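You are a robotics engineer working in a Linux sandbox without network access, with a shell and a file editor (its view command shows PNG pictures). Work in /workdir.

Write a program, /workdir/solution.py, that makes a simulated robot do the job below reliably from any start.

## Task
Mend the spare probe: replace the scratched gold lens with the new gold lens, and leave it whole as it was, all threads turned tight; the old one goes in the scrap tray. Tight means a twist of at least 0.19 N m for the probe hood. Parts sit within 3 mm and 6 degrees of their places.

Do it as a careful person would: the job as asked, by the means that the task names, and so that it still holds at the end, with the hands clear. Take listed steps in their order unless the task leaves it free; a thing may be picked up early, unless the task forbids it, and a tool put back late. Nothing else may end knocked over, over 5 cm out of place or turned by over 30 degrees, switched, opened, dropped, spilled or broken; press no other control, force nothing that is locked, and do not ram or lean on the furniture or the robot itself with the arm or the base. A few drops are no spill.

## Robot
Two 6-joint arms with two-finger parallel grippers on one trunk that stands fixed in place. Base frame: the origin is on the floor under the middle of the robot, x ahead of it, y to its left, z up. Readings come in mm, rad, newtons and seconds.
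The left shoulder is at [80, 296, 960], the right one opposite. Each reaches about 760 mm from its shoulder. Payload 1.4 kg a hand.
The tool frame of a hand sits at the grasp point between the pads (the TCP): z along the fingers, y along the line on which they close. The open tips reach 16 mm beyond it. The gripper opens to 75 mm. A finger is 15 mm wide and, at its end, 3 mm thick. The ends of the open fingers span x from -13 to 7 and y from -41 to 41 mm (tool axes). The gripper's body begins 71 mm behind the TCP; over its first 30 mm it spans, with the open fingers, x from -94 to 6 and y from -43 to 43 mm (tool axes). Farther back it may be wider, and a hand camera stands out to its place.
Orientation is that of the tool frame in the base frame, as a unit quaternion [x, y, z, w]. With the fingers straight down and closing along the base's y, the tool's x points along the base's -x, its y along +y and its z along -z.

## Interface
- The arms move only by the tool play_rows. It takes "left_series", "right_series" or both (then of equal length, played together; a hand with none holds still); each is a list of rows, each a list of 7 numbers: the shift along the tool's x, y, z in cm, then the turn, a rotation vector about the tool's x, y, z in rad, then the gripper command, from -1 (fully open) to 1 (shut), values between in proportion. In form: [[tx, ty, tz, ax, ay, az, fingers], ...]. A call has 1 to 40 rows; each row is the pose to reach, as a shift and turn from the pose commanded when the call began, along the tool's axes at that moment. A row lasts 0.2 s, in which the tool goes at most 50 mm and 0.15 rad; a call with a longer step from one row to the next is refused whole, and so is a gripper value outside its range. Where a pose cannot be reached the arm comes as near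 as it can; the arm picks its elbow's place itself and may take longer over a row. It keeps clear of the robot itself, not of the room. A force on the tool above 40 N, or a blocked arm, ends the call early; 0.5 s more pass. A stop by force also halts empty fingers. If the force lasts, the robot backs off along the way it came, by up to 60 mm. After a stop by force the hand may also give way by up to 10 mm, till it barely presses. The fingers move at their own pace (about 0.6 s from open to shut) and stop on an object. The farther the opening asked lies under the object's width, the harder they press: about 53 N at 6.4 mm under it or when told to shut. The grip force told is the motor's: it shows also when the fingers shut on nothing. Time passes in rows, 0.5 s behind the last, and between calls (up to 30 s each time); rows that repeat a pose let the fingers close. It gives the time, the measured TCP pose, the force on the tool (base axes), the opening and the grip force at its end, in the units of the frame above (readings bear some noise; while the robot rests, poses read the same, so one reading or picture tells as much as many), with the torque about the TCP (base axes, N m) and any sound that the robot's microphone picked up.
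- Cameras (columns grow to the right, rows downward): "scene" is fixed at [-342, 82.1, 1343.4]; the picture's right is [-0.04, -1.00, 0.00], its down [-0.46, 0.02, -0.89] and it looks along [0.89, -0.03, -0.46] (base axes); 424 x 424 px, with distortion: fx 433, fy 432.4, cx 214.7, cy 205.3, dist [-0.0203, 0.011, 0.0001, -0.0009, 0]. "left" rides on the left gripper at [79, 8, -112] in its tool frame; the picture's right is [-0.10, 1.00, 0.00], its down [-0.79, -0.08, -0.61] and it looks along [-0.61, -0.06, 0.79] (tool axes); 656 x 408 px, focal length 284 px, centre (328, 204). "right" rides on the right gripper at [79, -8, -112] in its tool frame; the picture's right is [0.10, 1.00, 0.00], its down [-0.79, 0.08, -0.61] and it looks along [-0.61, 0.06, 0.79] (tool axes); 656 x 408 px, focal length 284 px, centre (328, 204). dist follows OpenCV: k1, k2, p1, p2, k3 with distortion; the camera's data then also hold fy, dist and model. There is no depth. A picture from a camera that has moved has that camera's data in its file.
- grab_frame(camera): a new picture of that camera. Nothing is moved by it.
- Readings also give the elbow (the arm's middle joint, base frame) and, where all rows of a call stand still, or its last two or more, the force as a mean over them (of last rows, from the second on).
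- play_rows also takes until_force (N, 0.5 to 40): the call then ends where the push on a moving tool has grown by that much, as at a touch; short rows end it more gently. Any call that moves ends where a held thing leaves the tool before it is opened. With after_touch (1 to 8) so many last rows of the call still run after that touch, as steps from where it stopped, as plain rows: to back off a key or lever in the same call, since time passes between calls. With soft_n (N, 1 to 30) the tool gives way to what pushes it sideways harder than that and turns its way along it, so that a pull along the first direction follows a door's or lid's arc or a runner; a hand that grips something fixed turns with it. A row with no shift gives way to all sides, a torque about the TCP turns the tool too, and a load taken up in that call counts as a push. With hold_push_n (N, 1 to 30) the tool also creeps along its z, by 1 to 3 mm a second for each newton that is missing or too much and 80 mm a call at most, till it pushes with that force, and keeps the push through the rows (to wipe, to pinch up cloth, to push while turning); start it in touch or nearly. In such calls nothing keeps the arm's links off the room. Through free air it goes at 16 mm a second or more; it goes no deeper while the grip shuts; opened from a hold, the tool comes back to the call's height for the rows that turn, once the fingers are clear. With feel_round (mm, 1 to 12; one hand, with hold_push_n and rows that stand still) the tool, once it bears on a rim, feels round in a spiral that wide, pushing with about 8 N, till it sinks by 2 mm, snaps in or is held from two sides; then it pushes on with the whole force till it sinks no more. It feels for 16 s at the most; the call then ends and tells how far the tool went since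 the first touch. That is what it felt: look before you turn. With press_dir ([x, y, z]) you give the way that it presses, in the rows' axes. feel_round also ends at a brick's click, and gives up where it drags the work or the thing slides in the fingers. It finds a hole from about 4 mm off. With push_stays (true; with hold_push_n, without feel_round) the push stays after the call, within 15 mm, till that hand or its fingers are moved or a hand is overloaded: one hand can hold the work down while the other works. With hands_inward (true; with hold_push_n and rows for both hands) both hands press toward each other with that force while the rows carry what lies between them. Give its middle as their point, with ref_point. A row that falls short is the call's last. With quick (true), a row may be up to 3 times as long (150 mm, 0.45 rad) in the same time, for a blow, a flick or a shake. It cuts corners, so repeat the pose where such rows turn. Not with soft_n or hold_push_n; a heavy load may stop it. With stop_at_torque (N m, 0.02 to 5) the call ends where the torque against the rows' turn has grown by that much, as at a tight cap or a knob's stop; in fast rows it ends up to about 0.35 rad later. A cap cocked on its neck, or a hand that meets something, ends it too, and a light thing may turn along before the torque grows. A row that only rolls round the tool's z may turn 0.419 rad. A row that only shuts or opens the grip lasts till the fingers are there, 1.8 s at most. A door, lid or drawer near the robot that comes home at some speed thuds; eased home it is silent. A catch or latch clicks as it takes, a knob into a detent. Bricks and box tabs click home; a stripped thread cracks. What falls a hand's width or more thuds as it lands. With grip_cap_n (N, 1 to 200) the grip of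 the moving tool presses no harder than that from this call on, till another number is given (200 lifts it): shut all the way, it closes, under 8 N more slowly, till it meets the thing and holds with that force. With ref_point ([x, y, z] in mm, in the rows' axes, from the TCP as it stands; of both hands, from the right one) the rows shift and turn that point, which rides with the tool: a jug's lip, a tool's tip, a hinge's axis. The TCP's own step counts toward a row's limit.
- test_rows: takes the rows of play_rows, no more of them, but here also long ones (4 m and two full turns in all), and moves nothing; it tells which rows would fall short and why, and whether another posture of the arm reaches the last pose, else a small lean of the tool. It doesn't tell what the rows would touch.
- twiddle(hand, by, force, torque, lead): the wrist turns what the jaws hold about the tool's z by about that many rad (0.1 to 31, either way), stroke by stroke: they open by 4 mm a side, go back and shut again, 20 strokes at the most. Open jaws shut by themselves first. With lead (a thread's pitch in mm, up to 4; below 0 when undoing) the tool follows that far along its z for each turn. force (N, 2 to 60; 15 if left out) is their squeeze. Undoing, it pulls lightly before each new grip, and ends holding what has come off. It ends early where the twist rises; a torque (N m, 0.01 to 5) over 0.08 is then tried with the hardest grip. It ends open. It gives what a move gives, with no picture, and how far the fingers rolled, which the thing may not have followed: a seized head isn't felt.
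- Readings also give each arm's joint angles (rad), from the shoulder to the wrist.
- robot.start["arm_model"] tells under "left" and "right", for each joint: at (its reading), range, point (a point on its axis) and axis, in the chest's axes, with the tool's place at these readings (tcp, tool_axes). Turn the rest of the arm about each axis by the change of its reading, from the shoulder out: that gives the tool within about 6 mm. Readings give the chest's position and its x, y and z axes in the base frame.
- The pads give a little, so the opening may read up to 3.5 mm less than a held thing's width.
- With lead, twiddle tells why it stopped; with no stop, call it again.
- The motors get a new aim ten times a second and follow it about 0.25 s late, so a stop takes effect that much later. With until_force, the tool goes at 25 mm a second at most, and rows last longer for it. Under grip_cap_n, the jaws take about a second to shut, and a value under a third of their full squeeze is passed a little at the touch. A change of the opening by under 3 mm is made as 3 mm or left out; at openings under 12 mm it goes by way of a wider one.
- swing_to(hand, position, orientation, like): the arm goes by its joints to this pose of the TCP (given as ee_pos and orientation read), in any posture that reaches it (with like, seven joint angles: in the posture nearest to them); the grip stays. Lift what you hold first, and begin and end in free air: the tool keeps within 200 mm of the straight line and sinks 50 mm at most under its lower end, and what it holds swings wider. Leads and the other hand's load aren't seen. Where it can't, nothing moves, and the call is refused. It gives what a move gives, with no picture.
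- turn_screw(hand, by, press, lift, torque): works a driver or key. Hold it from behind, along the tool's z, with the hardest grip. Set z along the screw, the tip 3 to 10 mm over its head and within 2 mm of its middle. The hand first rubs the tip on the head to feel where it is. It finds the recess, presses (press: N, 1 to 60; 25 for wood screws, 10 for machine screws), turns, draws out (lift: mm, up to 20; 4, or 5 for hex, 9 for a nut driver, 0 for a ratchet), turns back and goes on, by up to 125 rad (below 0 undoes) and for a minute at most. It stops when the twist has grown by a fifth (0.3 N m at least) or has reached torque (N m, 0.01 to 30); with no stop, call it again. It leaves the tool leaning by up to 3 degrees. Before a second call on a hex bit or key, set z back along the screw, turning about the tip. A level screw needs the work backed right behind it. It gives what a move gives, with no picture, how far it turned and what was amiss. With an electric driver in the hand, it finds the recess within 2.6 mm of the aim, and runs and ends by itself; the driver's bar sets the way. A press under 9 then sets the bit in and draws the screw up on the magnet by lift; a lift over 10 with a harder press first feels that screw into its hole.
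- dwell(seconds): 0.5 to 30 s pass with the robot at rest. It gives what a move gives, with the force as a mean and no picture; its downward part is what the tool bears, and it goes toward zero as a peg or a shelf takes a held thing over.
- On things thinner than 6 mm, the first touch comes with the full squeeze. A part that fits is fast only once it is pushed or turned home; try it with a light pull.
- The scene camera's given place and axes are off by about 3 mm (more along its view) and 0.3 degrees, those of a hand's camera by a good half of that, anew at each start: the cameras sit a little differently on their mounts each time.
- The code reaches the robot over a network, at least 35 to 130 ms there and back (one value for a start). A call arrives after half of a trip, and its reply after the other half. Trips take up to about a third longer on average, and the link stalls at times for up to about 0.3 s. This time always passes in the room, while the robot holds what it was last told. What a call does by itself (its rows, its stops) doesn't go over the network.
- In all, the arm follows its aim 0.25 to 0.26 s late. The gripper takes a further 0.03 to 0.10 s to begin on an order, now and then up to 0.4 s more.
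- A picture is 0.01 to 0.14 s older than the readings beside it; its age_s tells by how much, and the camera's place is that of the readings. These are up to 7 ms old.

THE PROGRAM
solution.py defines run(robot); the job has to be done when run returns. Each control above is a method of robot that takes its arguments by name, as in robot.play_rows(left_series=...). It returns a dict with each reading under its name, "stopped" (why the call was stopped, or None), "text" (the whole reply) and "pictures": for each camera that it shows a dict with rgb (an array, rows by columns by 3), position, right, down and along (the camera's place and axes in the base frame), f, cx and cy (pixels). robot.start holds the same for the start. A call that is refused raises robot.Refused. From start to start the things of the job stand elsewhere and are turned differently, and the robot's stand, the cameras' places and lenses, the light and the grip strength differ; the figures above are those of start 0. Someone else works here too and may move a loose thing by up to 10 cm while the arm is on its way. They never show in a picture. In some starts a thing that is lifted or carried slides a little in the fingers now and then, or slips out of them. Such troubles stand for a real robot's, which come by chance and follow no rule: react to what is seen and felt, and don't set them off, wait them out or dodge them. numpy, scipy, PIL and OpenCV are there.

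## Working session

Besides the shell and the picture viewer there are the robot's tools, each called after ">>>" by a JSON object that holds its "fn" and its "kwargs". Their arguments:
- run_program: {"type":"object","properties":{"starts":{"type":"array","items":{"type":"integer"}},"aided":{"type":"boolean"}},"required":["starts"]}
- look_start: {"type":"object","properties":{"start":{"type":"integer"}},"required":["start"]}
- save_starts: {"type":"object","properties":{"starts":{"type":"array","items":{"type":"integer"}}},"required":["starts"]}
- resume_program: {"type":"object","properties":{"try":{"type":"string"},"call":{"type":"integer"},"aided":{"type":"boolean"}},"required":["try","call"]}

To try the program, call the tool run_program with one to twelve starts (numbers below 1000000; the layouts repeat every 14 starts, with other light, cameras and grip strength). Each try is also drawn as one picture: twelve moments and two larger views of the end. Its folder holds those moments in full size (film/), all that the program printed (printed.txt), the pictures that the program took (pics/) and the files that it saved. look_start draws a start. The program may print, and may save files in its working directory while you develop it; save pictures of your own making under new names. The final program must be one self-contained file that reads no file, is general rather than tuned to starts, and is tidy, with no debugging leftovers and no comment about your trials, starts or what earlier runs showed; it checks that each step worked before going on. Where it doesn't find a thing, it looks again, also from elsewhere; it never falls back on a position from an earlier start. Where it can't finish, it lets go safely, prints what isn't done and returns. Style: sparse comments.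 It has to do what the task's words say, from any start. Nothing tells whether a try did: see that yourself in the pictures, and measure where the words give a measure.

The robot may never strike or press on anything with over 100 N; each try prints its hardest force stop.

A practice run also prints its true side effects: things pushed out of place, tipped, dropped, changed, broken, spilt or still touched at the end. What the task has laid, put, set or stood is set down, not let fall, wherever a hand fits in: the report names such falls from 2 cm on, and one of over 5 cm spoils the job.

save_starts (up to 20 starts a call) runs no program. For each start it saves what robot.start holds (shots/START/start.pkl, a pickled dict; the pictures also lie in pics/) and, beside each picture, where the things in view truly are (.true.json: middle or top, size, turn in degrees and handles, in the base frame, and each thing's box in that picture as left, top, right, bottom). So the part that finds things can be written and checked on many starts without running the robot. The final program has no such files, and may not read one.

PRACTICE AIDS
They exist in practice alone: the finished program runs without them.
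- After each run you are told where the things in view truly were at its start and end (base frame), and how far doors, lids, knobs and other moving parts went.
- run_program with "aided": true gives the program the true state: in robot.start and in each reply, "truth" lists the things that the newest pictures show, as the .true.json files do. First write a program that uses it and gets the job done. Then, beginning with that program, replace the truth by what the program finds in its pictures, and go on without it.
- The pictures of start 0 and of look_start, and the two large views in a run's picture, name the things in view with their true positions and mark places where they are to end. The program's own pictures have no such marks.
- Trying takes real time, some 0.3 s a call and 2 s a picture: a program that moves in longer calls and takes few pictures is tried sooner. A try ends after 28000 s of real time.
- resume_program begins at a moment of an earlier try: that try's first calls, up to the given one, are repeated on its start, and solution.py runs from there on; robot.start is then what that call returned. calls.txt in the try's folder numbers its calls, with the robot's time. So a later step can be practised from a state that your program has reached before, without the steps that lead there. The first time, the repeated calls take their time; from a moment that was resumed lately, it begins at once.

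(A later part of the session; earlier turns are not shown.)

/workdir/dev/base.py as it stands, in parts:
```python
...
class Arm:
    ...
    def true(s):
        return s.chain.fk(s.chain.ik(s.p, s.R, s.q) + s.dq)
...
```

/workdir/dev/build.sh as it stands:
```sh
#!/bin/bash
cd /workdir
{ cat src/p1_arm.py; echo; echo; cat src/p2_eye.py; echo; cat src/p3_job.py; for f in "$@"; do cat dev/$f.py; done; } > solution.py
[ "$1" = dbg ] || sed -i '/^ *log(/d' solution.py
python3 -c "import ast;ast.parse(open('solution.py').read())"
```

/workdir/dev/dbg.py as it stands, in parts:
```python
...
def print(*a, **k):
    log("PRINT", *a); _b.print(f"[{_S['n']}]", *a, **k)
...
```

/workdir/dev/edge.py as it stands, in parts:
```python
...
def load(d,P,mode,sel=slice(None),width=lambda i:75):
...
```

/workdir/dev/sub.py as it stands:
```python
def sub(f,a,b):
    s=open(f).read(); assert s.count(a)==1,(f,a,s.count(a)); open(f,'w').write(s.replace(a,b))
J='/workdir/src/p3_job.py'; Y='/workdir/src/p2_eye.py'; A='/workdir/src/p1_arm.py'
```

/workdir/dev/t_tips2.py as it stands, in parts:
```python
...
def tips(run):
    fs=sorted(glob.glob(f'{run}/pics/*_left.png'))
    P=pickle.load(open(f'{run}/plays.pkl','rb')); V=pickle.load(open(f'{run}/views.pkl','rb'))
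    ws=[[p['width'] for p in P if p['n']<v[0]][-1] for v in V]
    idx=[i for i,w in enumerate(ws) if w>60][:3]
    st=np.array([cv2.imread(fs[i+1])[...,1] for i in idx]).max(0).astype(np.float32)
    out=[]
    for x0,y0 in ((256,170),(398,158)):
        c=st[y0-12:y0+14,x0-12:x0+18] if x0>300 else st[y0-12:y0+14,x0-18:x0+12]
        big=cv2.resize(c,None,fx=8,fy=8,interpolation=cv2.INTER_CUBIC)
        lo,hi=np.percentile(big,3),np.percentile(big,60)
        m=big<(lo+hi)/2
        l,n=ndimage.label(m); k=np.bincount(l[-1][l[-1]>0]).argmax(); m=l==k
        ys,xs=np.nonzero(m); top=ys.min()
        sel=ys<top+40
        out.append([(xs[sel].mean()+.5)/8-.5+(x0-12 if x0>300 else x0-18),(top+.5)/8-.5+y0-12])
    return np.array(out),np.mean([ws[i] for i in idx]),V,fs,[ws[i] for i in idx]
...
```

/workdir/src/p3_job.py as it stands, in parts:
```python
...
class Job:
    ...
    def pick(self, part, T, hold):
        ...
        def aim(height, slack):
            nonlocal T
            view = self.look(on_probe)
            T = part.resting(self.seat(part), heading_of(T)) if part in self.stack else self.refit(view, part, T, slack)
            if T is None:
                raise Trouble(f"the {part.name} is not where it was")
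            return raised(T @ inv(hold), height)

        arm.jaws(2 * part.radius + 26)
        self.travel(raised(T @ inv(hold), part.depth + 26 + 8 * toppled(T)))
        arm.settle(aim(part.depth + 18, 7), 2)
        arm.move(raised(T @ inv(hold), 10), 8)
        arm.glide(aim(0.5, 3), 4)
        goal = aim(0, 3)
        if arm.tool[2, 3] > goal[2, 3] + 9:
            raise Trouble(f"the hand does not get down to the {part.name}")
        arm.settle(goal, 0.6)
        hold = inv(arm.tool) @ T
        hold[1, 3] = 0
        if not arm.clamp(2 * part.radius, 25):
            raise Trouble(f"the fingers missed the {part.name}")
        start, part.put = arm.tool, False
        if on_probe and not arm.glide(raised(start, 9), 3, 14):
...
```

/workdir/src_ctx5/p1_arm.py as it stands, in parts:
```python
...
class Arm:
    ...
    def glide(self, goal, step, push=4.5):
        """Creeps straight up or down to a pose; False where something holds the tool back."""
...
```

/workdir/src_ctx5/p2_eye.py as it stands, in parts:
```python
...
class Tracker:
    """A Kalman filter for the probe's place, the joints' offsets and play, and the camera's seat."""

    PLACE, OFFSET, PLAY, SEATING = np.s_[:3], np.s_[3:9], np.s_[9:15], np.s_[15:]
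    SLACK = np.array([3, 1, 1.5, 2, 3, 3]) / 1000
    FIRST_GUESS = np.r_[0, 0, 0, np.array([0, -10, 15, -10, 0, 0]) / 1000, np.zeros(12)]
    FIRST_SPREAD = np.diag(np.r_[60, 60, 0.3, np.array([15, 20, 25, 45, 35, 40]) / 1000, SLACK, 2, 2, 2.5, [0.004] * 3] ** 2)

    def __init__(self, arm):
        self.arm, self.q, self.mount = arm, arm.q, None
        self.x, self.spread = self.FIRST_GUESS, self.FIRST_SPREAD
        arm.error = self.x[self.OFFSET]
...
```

```bash
cd /workdir; ls runs/029_start109/pics; python3 - <<'EOF'
import cv2,glob,numpy as np
fs=sorted(glob.glob('runs/029_start109/pics/*left.png'))[-4:]
ims=[cv2.resize(np.clip(cv2.imread(f)*1.4,0,255).astype(np.uint8),None,fx=1.5,fy=1.5,interpolation=cv2.INTER_CUBIC) for f in fs]
cv2.imwrite('view/m.png',np.vstack([np.hstack(ims[:2]),np.hstack(ims[2:])]))
EOF
```

```text
000_left.json
000_left.png
000_right.json
000_right.png
000_scene.json
000_scene.png
003_left.json
003_left.png
006_left.json
006_left.png
008_left.json
008_left.png
011_left.json
011_left.png
```

View /workdir/view/m.png

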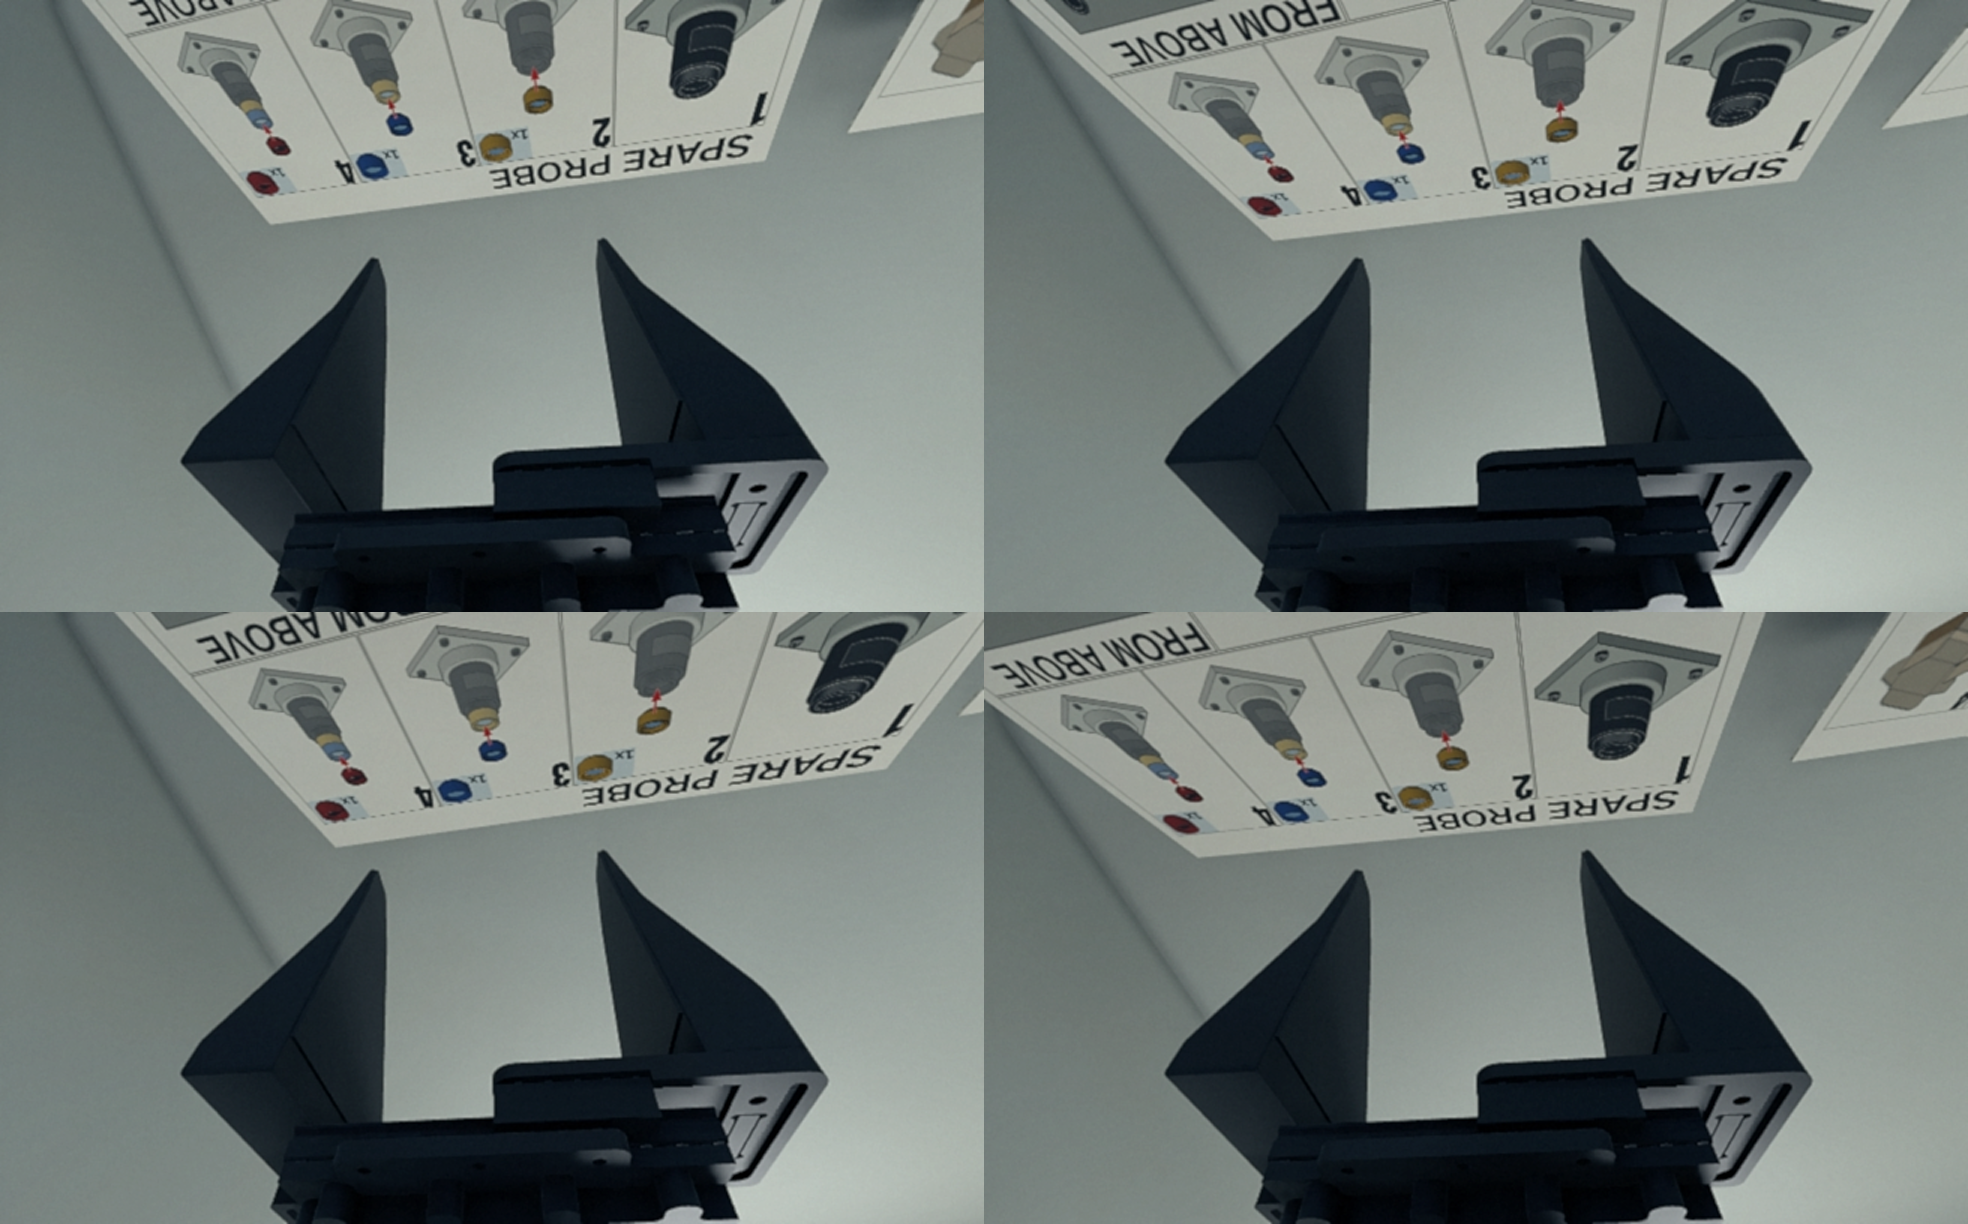

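```bash
cd /workdir; dev/build.sh; grep -n "log\b" solution.py; python3 - <<'EOF'
import ast,re,collections
src=open('/workdir/solution.py').read(); t=ast.parse(src)
names=collections.Counter(re.findall(r'[A-Za-z_]\w*',src))
for n in ast.walk(t):
    if isinstance(n,(ast.FunctionDef,ast.ClassDef)) and names[n.name]<2: print('unused',n.name)
    if isinstance(n,ast.Name) and isinstance(n.ctx,ast.Store) and names[n.id]<2: print('unused var',n.id)
    if isinstance(n,ast.Attribute) and isinstance(n.ctx,ast.Store) and names[n.attr]<2: print('unused attr',n.attr)
print(max(map(len,src.splitlines())), len(src.splitlines()))
EOF
cp solution.py /workdir/dev/final_v1.py
```

```text
476:        light = np.log(cv2.GaussianBlur(self.rgb, (0, 0), 1.5) + 4)
unused run
unused var PLACE
142 1471
```

>>> {"fn": "run_program", "kwargs": {"starts": [200,201,202,203,204,205,206,207,208,209,210,211]}}

```text
start 200: the program ran to its end; ended at 1093 s after 631 calls; force stops 0; side effects: none; picture: runs/030_start200/film.png
truly, at the start (base frame, mm): gold lens middle [531.0, 37.0, 750.0], turned 145.0 degrees; red stop ring middle [477.0, 194.0, 849.0], turned -45.0 degrees; probe hood middle [477.0, 194.0, 837.0], turned -45.0 degrees; scrap tray top [619.0, 124.0, 743.0], turned -45.0 degrees; optical flat case middle [237.0, 421.0, 749.0], turned -47.0 degrees; brown mailer right front ear middle [19.0, 445.0, 741.0], turned to -0.0 degrees (shut 90.0, open 0.0); leaflet middle [631.0, 454.0, 873.0], turned -45.0 degrees
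truly, at the end (base frame, mm): red stop ring middle [477.0, 195.0, 849.0], turned -45.0 degrees; probe hood middle [477.0, 194.0, 837.0], turned 130.0 degrees; scratched gold lens middle [620.0, 127.0, 754.0], turned -3.0 degrees; scrap tray top [619.0, 124.0, 743.0], turned -45.0 degrees; leaflet middle [631.0, 454.0, 873.0], turned -45.0 degrees; scrap tray middle [619.0, 124.0, 752.0], turned -45.0 degrees
truly, parts that move: brown mailer right front ear turns from 90 (shut) to 0 (open) degrees: -0 at the start, -0 to -0 on the way, -0 at the end; brown mailer right inner wall turns from 90 (shut) to 0 (open) degrees: 0 at the start, 0 to 0 on the way, 0 at the end

start 201: the program ran to its end; ended at 1195 s after 695 calls; force stops 0; side effects: none; picture: runs/030_start201/film.png
truly, at the start (base frame, mm): gold lens middle [413.0, -30.0, 750.0], turned 18.0 degrees; red stop ring middle [477.0, 124.0, 849.0], turned -45.0 degrees; probe hood middle [477.0, 124.0, 837.0], turned -45.0 degrees; scrap tray top [571.0, 61.0, 743.0], turned -84.0 degrees; sphere case middle [166.0, 279.0, 752.0], turned -47.0 degrees; optical flat case middle [237.0, 350.0, 749.0], turned -47.0 degrees; scrap tray middle [571.0, 61.0, 752.0], turned -84.0 degrees; brown mailer right inner wall middle [128.0, 381.0, 741.0], turned to 0.0 degrees (shut 90.0, open 0.0); leaflet middle [671.0, 282.0, 873.0], turned -58.0 degrees
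truly, at the end (base frame, mm): red stop ring middle [477.0, 124.0, 849.0], turned -40.0 degrees; probe hood middle [477.0, 124.0, 837.0], turned 143.0 degrees; scratched gold lens middle [571.0, 57.0, 754.0], turned -90.0 degrees; scrap tray top [573.0, 60.0, 743.0], turned -84.0 degrees; optical flat case middle [237.0, 350.0, 749.0], turned -47.0 degrees; sphere case middle [166.0, 279.0, 752.0], turned -47.0 degrees; brown mailer right inner wall middle [128.0, 381.0, 741.0], turned to 0.0 degrees (shut 90.0, open 0.0); scrap tray middle [573.0, 60.0, 752.0], turned -84.0 degrees; leaflet middle [671.0, 282.0, 873.0], turned -58.0 degrees; brown mailer right back ear middle [135.0, 490.0, 741.0], turned to 0.0 degrees (shut 90.0, open 0.0); brown mailer right lid wing middle [186.0, 556.0, 741.0], turned to 0.0 degrees (shut 90.0, open 0.0)
truly, parts that move: brown mailer right inner wall turns from 90 (shut) to 0 (open) degrees: 0 at the start, 0 to 0 on the way, 0 at the end; brown mailer right back ear turns from 90 (shut) to 0 (open) degrees: 0 at the start, 0 to 0 on the way, 0 at the end; brown mailer right lid wing turns from 90 (shut) to 0 (open) degrees: 0 at the start, 0 to 0 on the way, 0 at the end; brown mailer right wall top turns from 90 (shut) to 0 (open) degrees: 0 at the start, 0 to 0 on the way, 0 at the end; brown mailer right outer wall turns from 90 (shut) to 0 (open) degrees: -0 at the start, -0 to -0 on the way, -0 at the end
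Mishap: the blue ring is not where it was.

start 202: the program ran to its end; ended at 1141 s after 641 calls; force stops 0; side effects: none; picture: runs/030_start202/film.png
truly, at the start (base frame, mm): gold lens middle [563.0, 77.0, 750.0], turned -58.0 degrees; probe hood middle [513.0, 159.0, 837.0], turned -45.0 degrees; scrap tray top [514.0, -56.0, 743.0], turned -112.0 degrees; sphere case middle [202.0, 315.0, 752.0], turned -47.0 degrees; optical flat case middle [272.0, 385.0, 749.0], turned -47.0 degrees; scrap tray middle [514.0, -56.0, 752.0], turned -112.0 degrees; leaflet middle [620.0, 306.0, 873.0], turned -47.0 degrees
truly, at the end (base frame, mm): red stop ring middle [513.0, 160.0, 849.0], turned -45.0 degrees; probe hood middle [513.0, 159.0, 837.0], turned 128.0 degrees; scratched gold lens middle [523.0, -61.0, 754.0], turned -50.0 degrees; scrap tray top [514.0, -56.0, 743.0], turned -112.0 degrees; leaflet middle [620.0, 306.0, 873.0], turned -47.0 degrees; scrap tray middle [514.0, -56.0, 752.0], turned -112.0 degrees

start 203: the program ran to its end; ended at 1114 s after 644 calls; force stops 0; side effects: none; picture: runs/030_start203/film.png
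truly, at the start (base frame, mm): gold lens middle [576.0, 11.0, 750.0], turned -172.0 degrees; red stop ring middle [442.0, 159.0, 849.0], turned -45.0 degrees; probe hood middle [442.0, 159.0, 837.0], turned -45.0 degrees; scrap tray top [509.0, 81.0, 743.0], turned 147.0 degrees; leaflet middle [601.0, 392.0, 873.0], turned -46.0 degrees; scrap tray middle [509.0, 81.0, 752.0], turned 147.0 degrees
truly, at the end (base frame, mm): red stop ring middle [442.0, 159.0, 849.0], turned -45.0 degrees; probe hood middle [442.0, 159.0, 837.0], turned 129.0 degrees; scratched gold lens middle [514.0, 80.0, 754.0], turned -64.0 degrees; scrap tray top [509.0, 81.0, 743.0], turned 147.0 degrees; leaflet middle [601.0, 392.0, 873.0], turned -46.0 degrees; scrap tray middle [509.0, 81.0, 752.0], turned 147.0 degrees
truly, parts that move: brown mailer right front ear turns from 90 (shut) to 0 (open) degrees: -0 at the start, -0 to -0 on the way, -0 at the end

start 204: the program ran to its end; ended at 1063 s after 616 calls; force stops 0; side effects: none; picture: runs/030_start204/film.png
truly, at the start (base frame, mm): gold lens middle [498.0, 64.0, 750.0], turned -98.0 degrees; red stop ring middle [407.0, 124.0, 849.0], turned -45.0 degrees; probe hood middle [407.0, 124.0, 837.0], turned -45.0 degrees; scrap tray top [384.0, -74.0, 743.0], turned -79.0 degrees; scrap tray middle [384.0, -74.0, 752.0], turned -79.0 degrees; leaflet middle [571.0, 369.0, 873.0], turned -47.0 degrees
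truly, at the end (base frame, mm): red stop ring middle [406.0, 123.0, 849.0], turned -42.0 degrees; probe hood middle [407.0, 124.0, 837.0], turned 138.0 degrees; scratched gold lens middle [388.0, -75.0, 754.0], turned -7.0 degrees; scrap tray top [384.0, -74.0, 743.0], turned -79.0 degrees; scrap tray middle [384.0, -74.0, 752.0], turned -79.0 degrees; leaflet middle [571.0, 369.0, 873.0], turned -47.0 degrees; optical flat case middle [166.0, 350.0, 749.0], turned -47.0 degrees

start 205: the program ran to its end; ended at 1162 s after 644 calls; force stops 0; side effects: none; picture: runs/030_start205/film.png
truly, at the start (base frame, mm): gold lens middle [434.0, 3.0, 750.0], turned -13.0 degrees; probe hood middle [442.0, 159.0, 837.0], turned -45.0 degrees; scrap tray top [547.0, 127.0, 743.0], turned 57.0 degrees; brown mailer right inner wall middle [93.0, 416.0, 741.0], turned to 0.0 degrees (shut 90.0, open 0.0); leaflet middle [605.0, 387.0, 873.0], turned -50.0 degrees; scrap tray middle [547.0, 127.0, 752.0], turned 57.0 degrees; brown mailer right outer wall middle [48.0, 461.0, 741.0], turned to -0.0 degrees (shut 90.0, open 0.0); brown mailer right back ear middle [99.0, 525.0, 741.0], turned to 0.0 degrees (shut 90.0, open 0.0); brown mailer right front ear middle [-16.0, 410.0, 741.0], turned to -0.0 degrees (shut 90.0, open 0.0)
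truly, at the end (base frame, mm): red stop ring middle [441.0, 159.0, 849.0], turned -45.0 degrees; probe hood middle [442.0, 159.0, 837.0], turned 141.0 degrees; scratched gold lens middle [553.0, 126.0, 754.0], turned -59.0 degrees; scrap tray top [547.0, 127.0, 743.0], turned 57.0 degrees; optical flat case middle [202.0, 385.0, 749.0], turned -47.0 degrees; leaflet middle [605.0, 387.0, 873.0], turned -50.0 degrees; scrap tray middle [547.0, 127.0, 752.0], turned 57.0 degrees; brown mailer right inner wall middle [93.0, 416.0, 741.0], turned to 0.0 degrees (shut 90.0, open 0.0); brown mailer right back ear middle [99.0, 525.0, 741.0], turned to 0.0 degrees (shut 90.0, open 0.0); brown mailer right outer wall middle [48.0, 461.0, 741.0], turned to -0.0 degrees (shut 90.0, open 0.0); brown mailer right lid wing middle [151.0, 592.0, 741.0], turned to 0.0 degrees (shut 90.0, open 0.0)
truly, parts that move: brown mailer right inner wall turns from 90 (shut) to 0 (open) degrees: 0 at the start, 0 to 0 on the way, 0 at the end; brown mailer right outer wall turns from 90 (shut) to 0 (open) degrees: -0 at the start, -0 to -0 on the way, -0 at the end; brown mailer right back ear turns from 90 (shut) to 0 (open) degrees: 0 at the start, 0 to 0 on the way, 0 at the end; brown mailer right front ear turns from 90 (shut) to 0 (open) degrees: -0 at the start, -0 to -0 on the way, -0 at the end; brown mailer right lid wing turns from 90 (shut) to 0 (open) degrees: 0 at the start, 0 to 0 on the way, 0 at the end
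Mishap: the hand does not get down to the new lens.

start 206: the program ran to its end; ended at 1163 s after 675 calls; force stops 0; side effects: none; picture: runs/030_start206/film.png
truly, at the start (base frame, mm): gold lens middle [383.0, 70.0, 750.0], turned -92.0 degrees; red stop ring middle [477.0, 124.0, 849.0], turned -45.0 degrees; probe hood middle [477.0, 124.0, 837.0], turned -45.0 degrees; scrap tray top [569.0, 61.0, 743.0], turned -113.0 degrees; sphere case middle [166.0, 279.0, 752.0], turned -47.0 degrees; optical flat case middle [237.0, 350.0, 749.0], turned -47.0 degrees; brown mailer right inner wall middle [128.0, 381.0, 741.0], turned to 0.0 degrees (shut 90.0, open 0.0); scrap tray middle [569.0, 61.0, 752.0], turned -113.0 degrees; leaflet middle [632.0, 331.0, 873.0], turned -56.0 degrees
truly, at the end (base frame, mm): red stop ring middle [477.0, 124.0, 849.0], turned -44.0 degrees; probe hood middle [477.0, 124.0, 837.0], turned 142.0 degrees; scratched gold lens middle [577.0, 56.0, 754.0], turned -48.0 degrees; scrap tray top [569.0, 61.0, 743.0], turned -113.0 degrees; optical flat case middle [237.0, 350.0, 749.0], turned -47.0 degrees; leaflet middle [632.0, 331.0, 873.0], turned -56.0 degrees; sphere case middle [166.0, 279.0, 752.0], turned -47.0 degrees; brown mailer right inner wall middle [128.0, 381.0, 741.0], turned to 0.0 degrees (shut 90.0, open 0.0); scrap tray middle [569.0, 61.0, 752.0], turned -113.0 degrees; brown mailer right lid wing middle [186.0, 556.0, 741.0], turned to 0.0 degrees (shut 90.0, open 0.0)
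truly, parts that move: brown mailer right inner wall turns from 90 (shut) to 0 (open) degrees: 0 at the start, 0 to 0 on the way, 0 at the end; brown mailer right lid wing turns from 90 (shut) to 0 (open) degrees: 0 at the start, 0 to 0 on the way, 0 at the end

start 207: the program ran to its end; ended at 1188 s after 699 calls; force stops 0; side effects: none; picture: runs/030_start207/film.png
truly, at the start (base frame, mm): gold lens middle [497.0, 185.0, 750.0], turned -5.0 degrees; red stop ring middle [407.0, 124.0, 849.0], turned -45.0 degrees; probe hood middle [407.0, 124.0, 837.0], turned -45.0 degrees; scrap tray top [513.0, 72.0, 743.0], turned 128.0 degrees; leaflet middle [548.0, 364.0, 873.0], turned -37.0 degrees; scrap tray middle [513.0, 72.0, 752.0], turned 128.0 degrees; brown mailer right back ear middle [64.0, 490.0, 741.0], turned to 0.0 degrees (shut 90.0, open 0.0); brown mailer right outer wall middle [12.0, 426.0, 741.0], turned to -0.0 degrees (shut 90.0, open 0.0); brown mailer right lid wing middle [115.0, 556.0, 741.0], turned to 0.0 degrees (shut 90.0, open 0.0)
truly, at the end (base frame, mm): red stop ring middle [407.0, 124.0, 849.0], turned -44.0 degrees; probe hood middle [407.0, 124.0, 837.0], turned 137.0 degrees; scratched gold lens middle [516.0, 73.0, 754.0], turned 15.0 degrees; scrap tray top [513.0, 72.0, 743.0], turned 128.0 degrees; leaflet middle [548.0, 364.0, 873.0], turned -37.0 degrees; optical flat case middle [166.0, 350.0, 749.0], turned -47.0 degrees; scrap tray middle [513.0, 72.0, 752.0], turned 128.0 degrees
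truly, parts that move: brown mailer right back ear turns from 90 (shut) to 0 (open) degrees: 0 at the start, 0 to 0 on the way, 0 at the end; brown mailer right outer wall turns from 90 (shut) to 0 (open) degrees: -0 at the start, -0 to -0 on the way, -0 at the end; brown mailer right lid wing turns from 90 (shut) to 0 (open) degrees: 0 at the start, 0 to 0 on the way, 0 at the end
Mishap: the new lens is not where it was.

start 208: the program ran to its end; ended at 1122 s after 648 calls; force stops 0; side effects: none; picture: runs/030_start208/film.png
truly, at the start (base frame, mm): gold lens middle [471.0, 49.0, 750.0], turned -157.0 degrees; red stop ring middle [407.0, 124.0, 849.0], turned -45.0 degrees; probe hood middle [407.0, 124.0, 837.0], turned -45.0 degrees; scrap tray top [316.0, 54.0, 743.0], turned 8.0 degrees; scrap tray middle [316.0, 54.0, 752.0], turned 8.0 degrees; leaflet middle [620.0, 294.0, 873.0], turned -52.0 degrees
truly, at the end (base frame, mm): red stop ring middle [406.0, 124.0, 849.0], turned -43.0 degrees; probe hood middle [407.0, 124.0, 837.0], turned 138.0 degrees; scratched gold lens middle [318.0, 51.0, 754.0], turned -106.0 degrees; scrap tray top [316.0, 54.0, 743.0], turned 8.0 degrees; leaflet middle [620.0, 294.0, 873.0], turned -52.0 degrees; optical flat case middle [166.0, 350.0, 749.0], turned -47.0 degrees; scrap tray middle [316.0, 54.0, 752.0], turned 8.0 degrees

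start 209: the program ran to its end; ended at 1299 s after 722 calls; force stops 0; side effects: none; picture: runs/030_start209/film.png
truly, at the start (base frame, mm): gold lens middle [468.0, 166.0, 750.0], turned -168.0 degrees; probe hood middle [513.0, 88.0, 837.0], turned -45.0 degrees; optical flat case middle [272.0, 315.0, 749.0], turned -47.0 degrees; leaflet middle [612.0, 332.0, 873.0], turned -57.0 degrees
truly, at the end (base frame, mm): red stop ring middle [513.0, 88.0, 849.0], turned -44.0 degrees; probe hood middle [513.0, 88.0, 837.0], turned 139.0 degrees; scratched gold lens middle [632.0, -17.0, 754.0], turned -16.0 degrees; optical flat case middle [272.0, 315.0, 749.0], turned -47.0 degrees; leaflet middle [612.0, 332.0, 873.0], turned -57.0 degrees
Mishap: the tray is not where it was.

start 210: the program ran to its end; ended at 1086 s after 632 calls; force stops 0; side effects: none; picture: runs/030_start210/film.png
truly, at the start (base frame, mm): gold lens middle [500.0, -53.0, 750.0], turned 78.0 degrees; red stop ring middle [442.0, 159.0, 849.0], turned -45.0 degrees; probe hood middle [442.0, 159.0, 837.0], turned -45.0 degrees; scrap tray top [450.0, 34.0, 743.0], turned -38.0 degrees; leaflet middle [553.0, 325.0, 873.0], turned -47.0 degrees; optical flat case middle [202.0, 385.0, 749.0], turned -47.0 degrees; scrap tray middle [450.0, 34.0, 752.0], turned -38.0 degrees
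truly, at the end (base frame, mm): red stop ring middle [442.0, 158.0, 849.0], turned -9.0 degrees; probe hood middle [442.0, 159.0, 837.0], turned 143.0 degrees; scratched gold lens middle [452.0, 34.0, 754.0], turned 1.0 degrees; scrap tray top [450.0, 34.0, 743.0], turned -38.0 degrees; leaflet middle [553.0, 325.0, 873.0], turned -47.0 degrees; optical flat case middle [202.0, 385.0, 749.0], turned -47.0 degrees; scrap tray middle [450.0, 34.0, 752.0], turned -38.0 degrees; brown mailer right lid wing middle [151.0, 592.0, 741.0], turned to 0.0 degrees (shut 90.0, open 0.0)
truly, parts that move: brown mailer right lid wing turns from 90 (shut) to 0 (open) degrees: 0 at the start, 0 to 0 on the way, 0 at the end

start 211: the program ran to its end; ended at 1209 s after 668 calls; force stops 0; side effects: none; picture: runs/030_start211/film.png
truly, at the start (base frame, mm): gold lens middle [518.0, -39.0, 750.0], turned 105.0 degrees; red stop ring middle [513.0, 159.0, 849.0], turned -45.0 degrees; probe hood middle [513.0, 159.0, 837.0], turned -45.0 degrees; scrap tray top [654.0, 88.0, 743.0], turned -45.0 degrees; optical flat case middle [272.0, 385.0, 749.0], turned -47.0 degrees; scrap tray middle [654.0, 88.0, 752.0], turned -45.0 degrees; leaflet middle [710.0, 318.0, 873.0], turned -35.0 degrees
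truly, at the end (base frame, mm): red stop ring middle [512.0, 159.0, 849.0], turned -29.0 degrees; probe hood middle [513.0, 159.0, 837.0], turned 129.0 degrees; scratched gold lens middle [648.0, 92.0, 754.0], turned -78.0 degrees; scrap tray top [654.0, 88.0, 743.0], turned -45.0 degrees; leaflet middle [710.0, 318.0, 873.0], turned -35.0 degrees; scrap tray middle [654.0, 88.0, 752.0], turned -45.0 degrees
```

```bash
cd /workdir; cmp solution.py dev/final_v1.py && echo same; ls runs/030_start205; head -c 900 runs/030_start205/calls.txt; echo ...; tail -8 runs/030_start205/calls.txt | cut -c1-300; ls runs/030_start205/pics | wc -l; ls runs/030_start205/pics | tail -6; cat runs/030_start205/printed.txt; ls shots | head -3; python3 -c "
import json,glob
f=sorted(glob.glob('shots/*/pics/*scene.true.json'))[0]; print(json.dumps(json.load(open(f)))[:1800])"
```

```text
same
calls.txt
film
film.png
pics
printed.txt
solution.py
1 1.2 s play_rows
2 3.5 s play_rows
3 3.6 s grab_frame
4 6.6 s play_rows
5 6.7 s grab_frame
6 9.8 s play_rows
7 10.0 s grab_frame
8 13.5 s play_rows
9 13.6 s grab_frame
10 15.3 s play_rows
11 19.0 s play_rows
12 19.1 s grab_frame
13 25.1 s play_rows
14 26.6 s play_rows
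15 26.7 s grab_frame
16 30.4 s play_rows
17 30.6 s grab_frame
18 31.8 s play_rows
19 33.2 s play_rows
20 34.9 s play_rows
21 36.5 s play_rows
22 39.2 s play_rows
23 39.3 s grab_frame
24 43.6 s play_rows
25 43.8 s grab_frame
26 44.9 s play_rows
27 46.7 s play_rows
28 54.2 s play_rows
29 55.3 s play_rows
30 56.3 s play_rows
31 63.8 s play_rows
32 65.5 s play_rows
33 66.5 s play_rows
34 68.1 s play_rows
35 75.6 s play_rows
36 76.7 s play_rows
37 77.7 s play_rows
38 85.3 s play_rows
39 86.9 s play_rows
40 88.0 s play_rows
41 89.7 s play_rows
42 97.1 s play_rows
43 98.2 s play_rows
44 99.2 s play_rows
45 106.7 s play_rows
46 10...
637 1149.8 s play_rows
638 1151.0 s play_rows
639 1152.1 s play_rows
640 1153.2 s play_rows
641 1156.0 s play_rows
642 1156.2 s grab_frame
643 1157.9 s play_rows
644 1162.2 s play_rows
170
582_left.json
582_left.png
584_left.json
584_left.png
697_left.json
697_left.png
Mishap: the hand does not get down to the new lens.
0
1
10
{"time_s": 0.0, "things": [{"name": "gold lens", "centre": [500.0, -53.0, 750.0], "size": [30.0, 30.0, 21.0], "yaw": 78.0, "tilt": 0, "foot_top_z": [740.0, 761.0], "box": [252, 254, 265, 268]}, {"name": "red stop ring", "centre": [442.0, 159.0, 849.0], "size": [30.0, 30.0, 21.0], "yaw": -45.0, "tilt": 0, "foot_top_z": [839.0, 860.0]}, {"name": "probe hood", "centre": [442.0, 159.0, 837.0], "size": [44.0, 44.0, 65.0], "yaw": -45.0, "tilt": 0, "foot_top_z": [805.0, 869.0], "box": [154, 230, 176, 265]}, {"name": "scrap tray", "top": [450.0, 34.0, 743.0], "size": [92.0, 76.0], "yaw": -38.0}, {"name": "leaflet", "centre": [553.0, 325.0, 873.0], "size": [420.0, 193.0, 265.0], "yaw": -47.0, "tilt": 0, "foot_top_z": [740.0, 1005.0], "box": [38, 129, 192, 301]}, {"name": "scrap tray", "centre": [450.0, 34.0, 752.0], "size": [100.0, 85.0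, 24.0], "yaw": -38.0, "tilt": 0, "foot_top_z": [740.0, 764.0], "box": [195, 255, 250, 296]}]}
```

```bash
cd /workdir; cat > dev/final_views.py <<'EOF'
"""final_views.py RUNPREFIX: the stack just before the hood goes back on, for each try (crop round the probe)."""
import sys,glob,json,cv2,numpy as np,re
tiles=[]
for d in sorted(glob.glob(f'/workdir/runs/{sys.argv[1]}_start*'),key=lambda s:int(s.split('start')[-1])):
    best=None
    fs=sorted(glob.glob(d+'/pics/*_left.png'))
    for f in fs[len(fs)*2//3:]:
        im=cv2.imread(f); h,s,v=cv2.split(cv2.cvtColor(cv2.GaussianBlur(im,(0,0),.8).astype(np.float32)/255,cv2.COLOR_BGR2HSV))
        red=(((h-315)%360<55)&(s>.3)&(v>.08)); blue=(h>208)&(h<240)&(s>.52)&(v>.08); gold=(h>33)&(h<80)&(s>.25)&(v>.08)
        k=np.ones((25,25),np.uint8); near=cv2.dilate(blue.astype(np.uint8),k)>0
        sc=min((red&near).sum(),(gold&near).sum())
        if best is None or sc>=best[0]: 
            ys,xs=np.nonzero(red&near); best=(sc,f,im,(int(xs.mean()),int(ys.mean())) if len(xs) else (328,150))
    _,f,im,(x,y)=best
    im=cv2.copyMakeBorder(im,80,80,80,80,0); t=cv2.resize(np.clip(im[y:y+160,x:x+160]*1.6,0,255).astype(np.uint8),(300,300),interpolation=cv2.INTER_CUBIC)
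    cv2.putText(t,d.split('start')[-1]+' '+f[-12:-9],(4,18),0,.6,(0,255,255),2); tiles.append(t)
while len(tiles)%4: tiles.append(tiles[0]*0)
cv2.imwrite('/workdir/view/m.png',np.vstack([np.hstack(tiles[i:i+4]) for i in range(0,len(tiles),4)]))
EOF
python3 dev/final_views.py 030; ls runs/030_start205/pics/*.png | xargs -n1 basename | tr '\n' ' '; cat runs/030_start205/pics/584_left.json
```

```text
000_left.png 000_right.png 000_scene.png 003_left.png 006_left.png 008_left.png 011_left.png 015_left.png 019_left.png 022_left.png 029_left.png 032_left.png 120_left.png 125_left.png 133_left.png 157_left.png 161_left.png 173_left.png 177_left.png 180_left.png 185_left.png 194_left.png 205_left.png 209_left.png 224_left.png 229_left.png 232_left.png 237_left.png 252_left.png 256_left.png 268_left.png 272_left.png 276_left.png 281_left.png 291_left.png 294_left.png 308_left.png 312_left.png 317_left.png 321_left.png 325_left.png 328_left.png 330_left.png 333_left.png 336_left.png 341_left.png 346_left.png 359_left.png 363_left.png 369_left.png 372_left.png 376_left.png 390_left.png 396_left.png 400_left.png 405_left.png 410_left.png 414_left.png 423_left.png 425_left.png 432_left.png 446_left.png 451_left.png 455_left.png 460_left.png 464_left.png 468_left.png 475_left.png 488_left.png 493_left.png 501_left.png 506_left.png 515_left.png 521_left.png 527_left.png 529_left.png 532_left.png 533_left.png 547_left.png 550_left.png 554_left.png 575_left.png 582_left.png 584_left.png 697_left.png {"position": [401.4, 56.4, 931.6], "right": [-0.9088, 0.4111, 0.0718], "down": [0.2921, 0.5036, 0.813], "along": [0.2981, 0.7599, -0.5777], "f": 284.5, "cx": 328.0, "cy": 204.0, "age_s": 0.046}
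```

View /workdir/view/m.png

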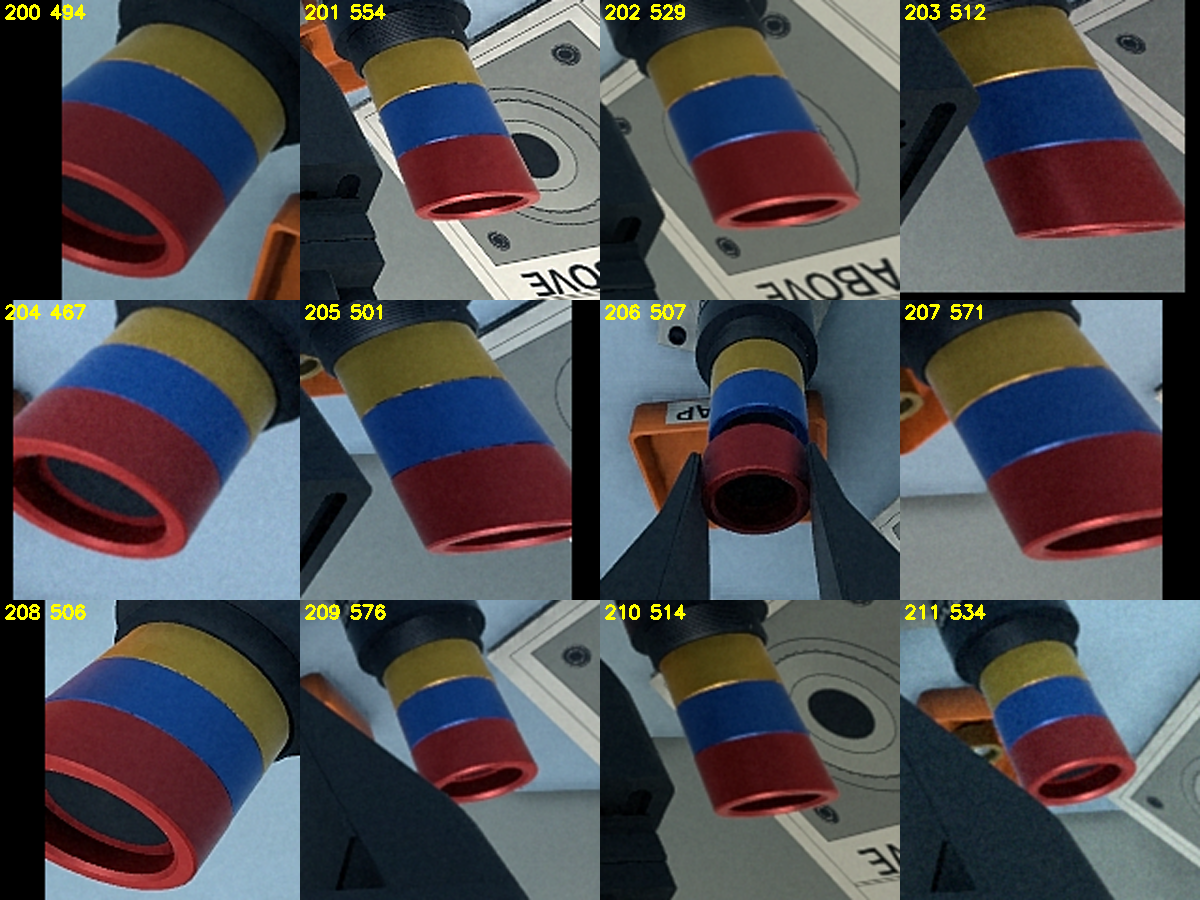

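```bash
cd /workdir; python3 - <<'EOF'
import cv2,glob,numpy as np,json
fs=[f'runs/030_start205/pics/{n}_left.png' for n in (312,317,321,325,328,330,346,359)]+[sorted(glob.glob('runs/030_start209/pics/*_left.png'))[-1]]
ims=[]
for f in fs:
    im=np.clip(cv2.imread(f)*1.5,0,255).astype(np.uint8); cv2.putText(im,f[10:18]+' '+f[-12:-9],(4,18),0,.6,(0,255,255),2); ims.append(im); print(f,json.load(open(f[:-3]+'json'))['position'])
cv2.imwrite('view/m.png',np.vstack([np.hstack(ims[i:i+3]) for i in (0,3,6)]))
EOF
```

```text
runs/030_start205/pics/312_left.png [352.7, 79.3, 897.0]
runs/030_start205/pics/317_left.png [352.4, 78.4, 868.1]
runs/030_start205/pics/321_left.png [353.2, 77.4, 863.9]
runs/030_start205/pics/325_left.png [352.0, 79.0, 917.6]
runs/030_start205/pics/328_left.png [372.4, 61.8, 949.4]
runs/030_start205/pics/330_left.png [362.7, -39.5, 941.7]
runs/030_start205/pics/346_left.png [353.2, 78.8, 856.4]
runs/030_start205/pics/359_left.png [353.3, 79.3, 878.7]
runs/030_start209/pics/778_left.png [448.8, -11.0, 1004.4]
```

View /workdir/view/m.png

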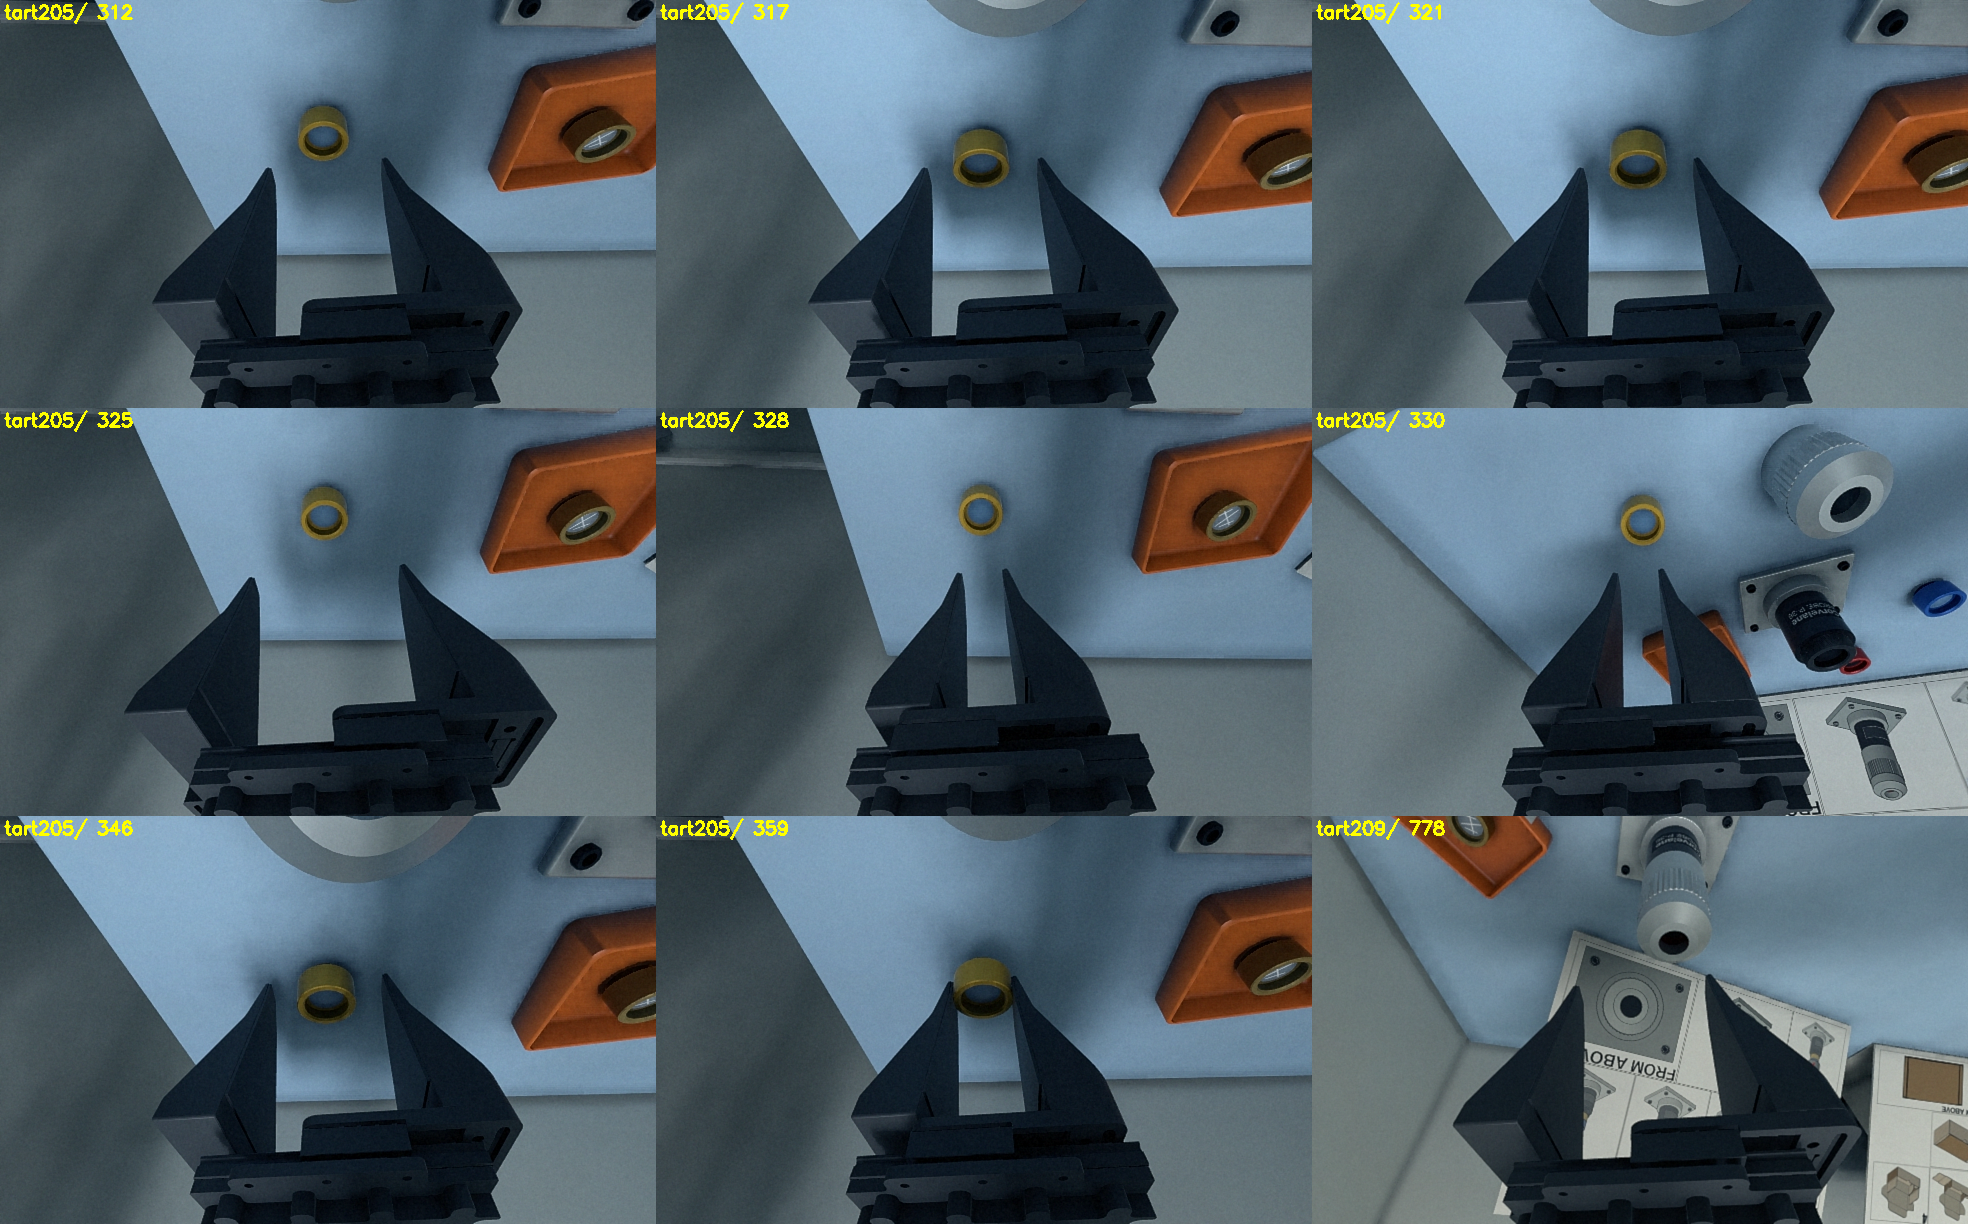

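```bash
cd /workdir
cat > /tmp/p.py <<'EOF'
exec(open('/workdir/dev/sub.py').read())
sub(Y,"    PLACE, OFFSET, PLAY, SEATING = np.s_[:3], np.s_[3:9], np.s_[9:15], np.s_[15:]","    OFFSET, PLAY, SEATING = np.s_[3:9], np.s_[9:15], np.s_[15:]")
sub(J,"""        arm.glide(aim(0.5, 3), 4)
        goal = aim(0, 3)
""","""        if not arm.glide(aim(0.5, 3), 4):
            arm.glide(aim(0.5, 3), 4, 6)
        goal = aim(0, 3)
""")
EOF
python3 /tmp/p.py; dev/build.sh dbg
```

```text
(no output)
```

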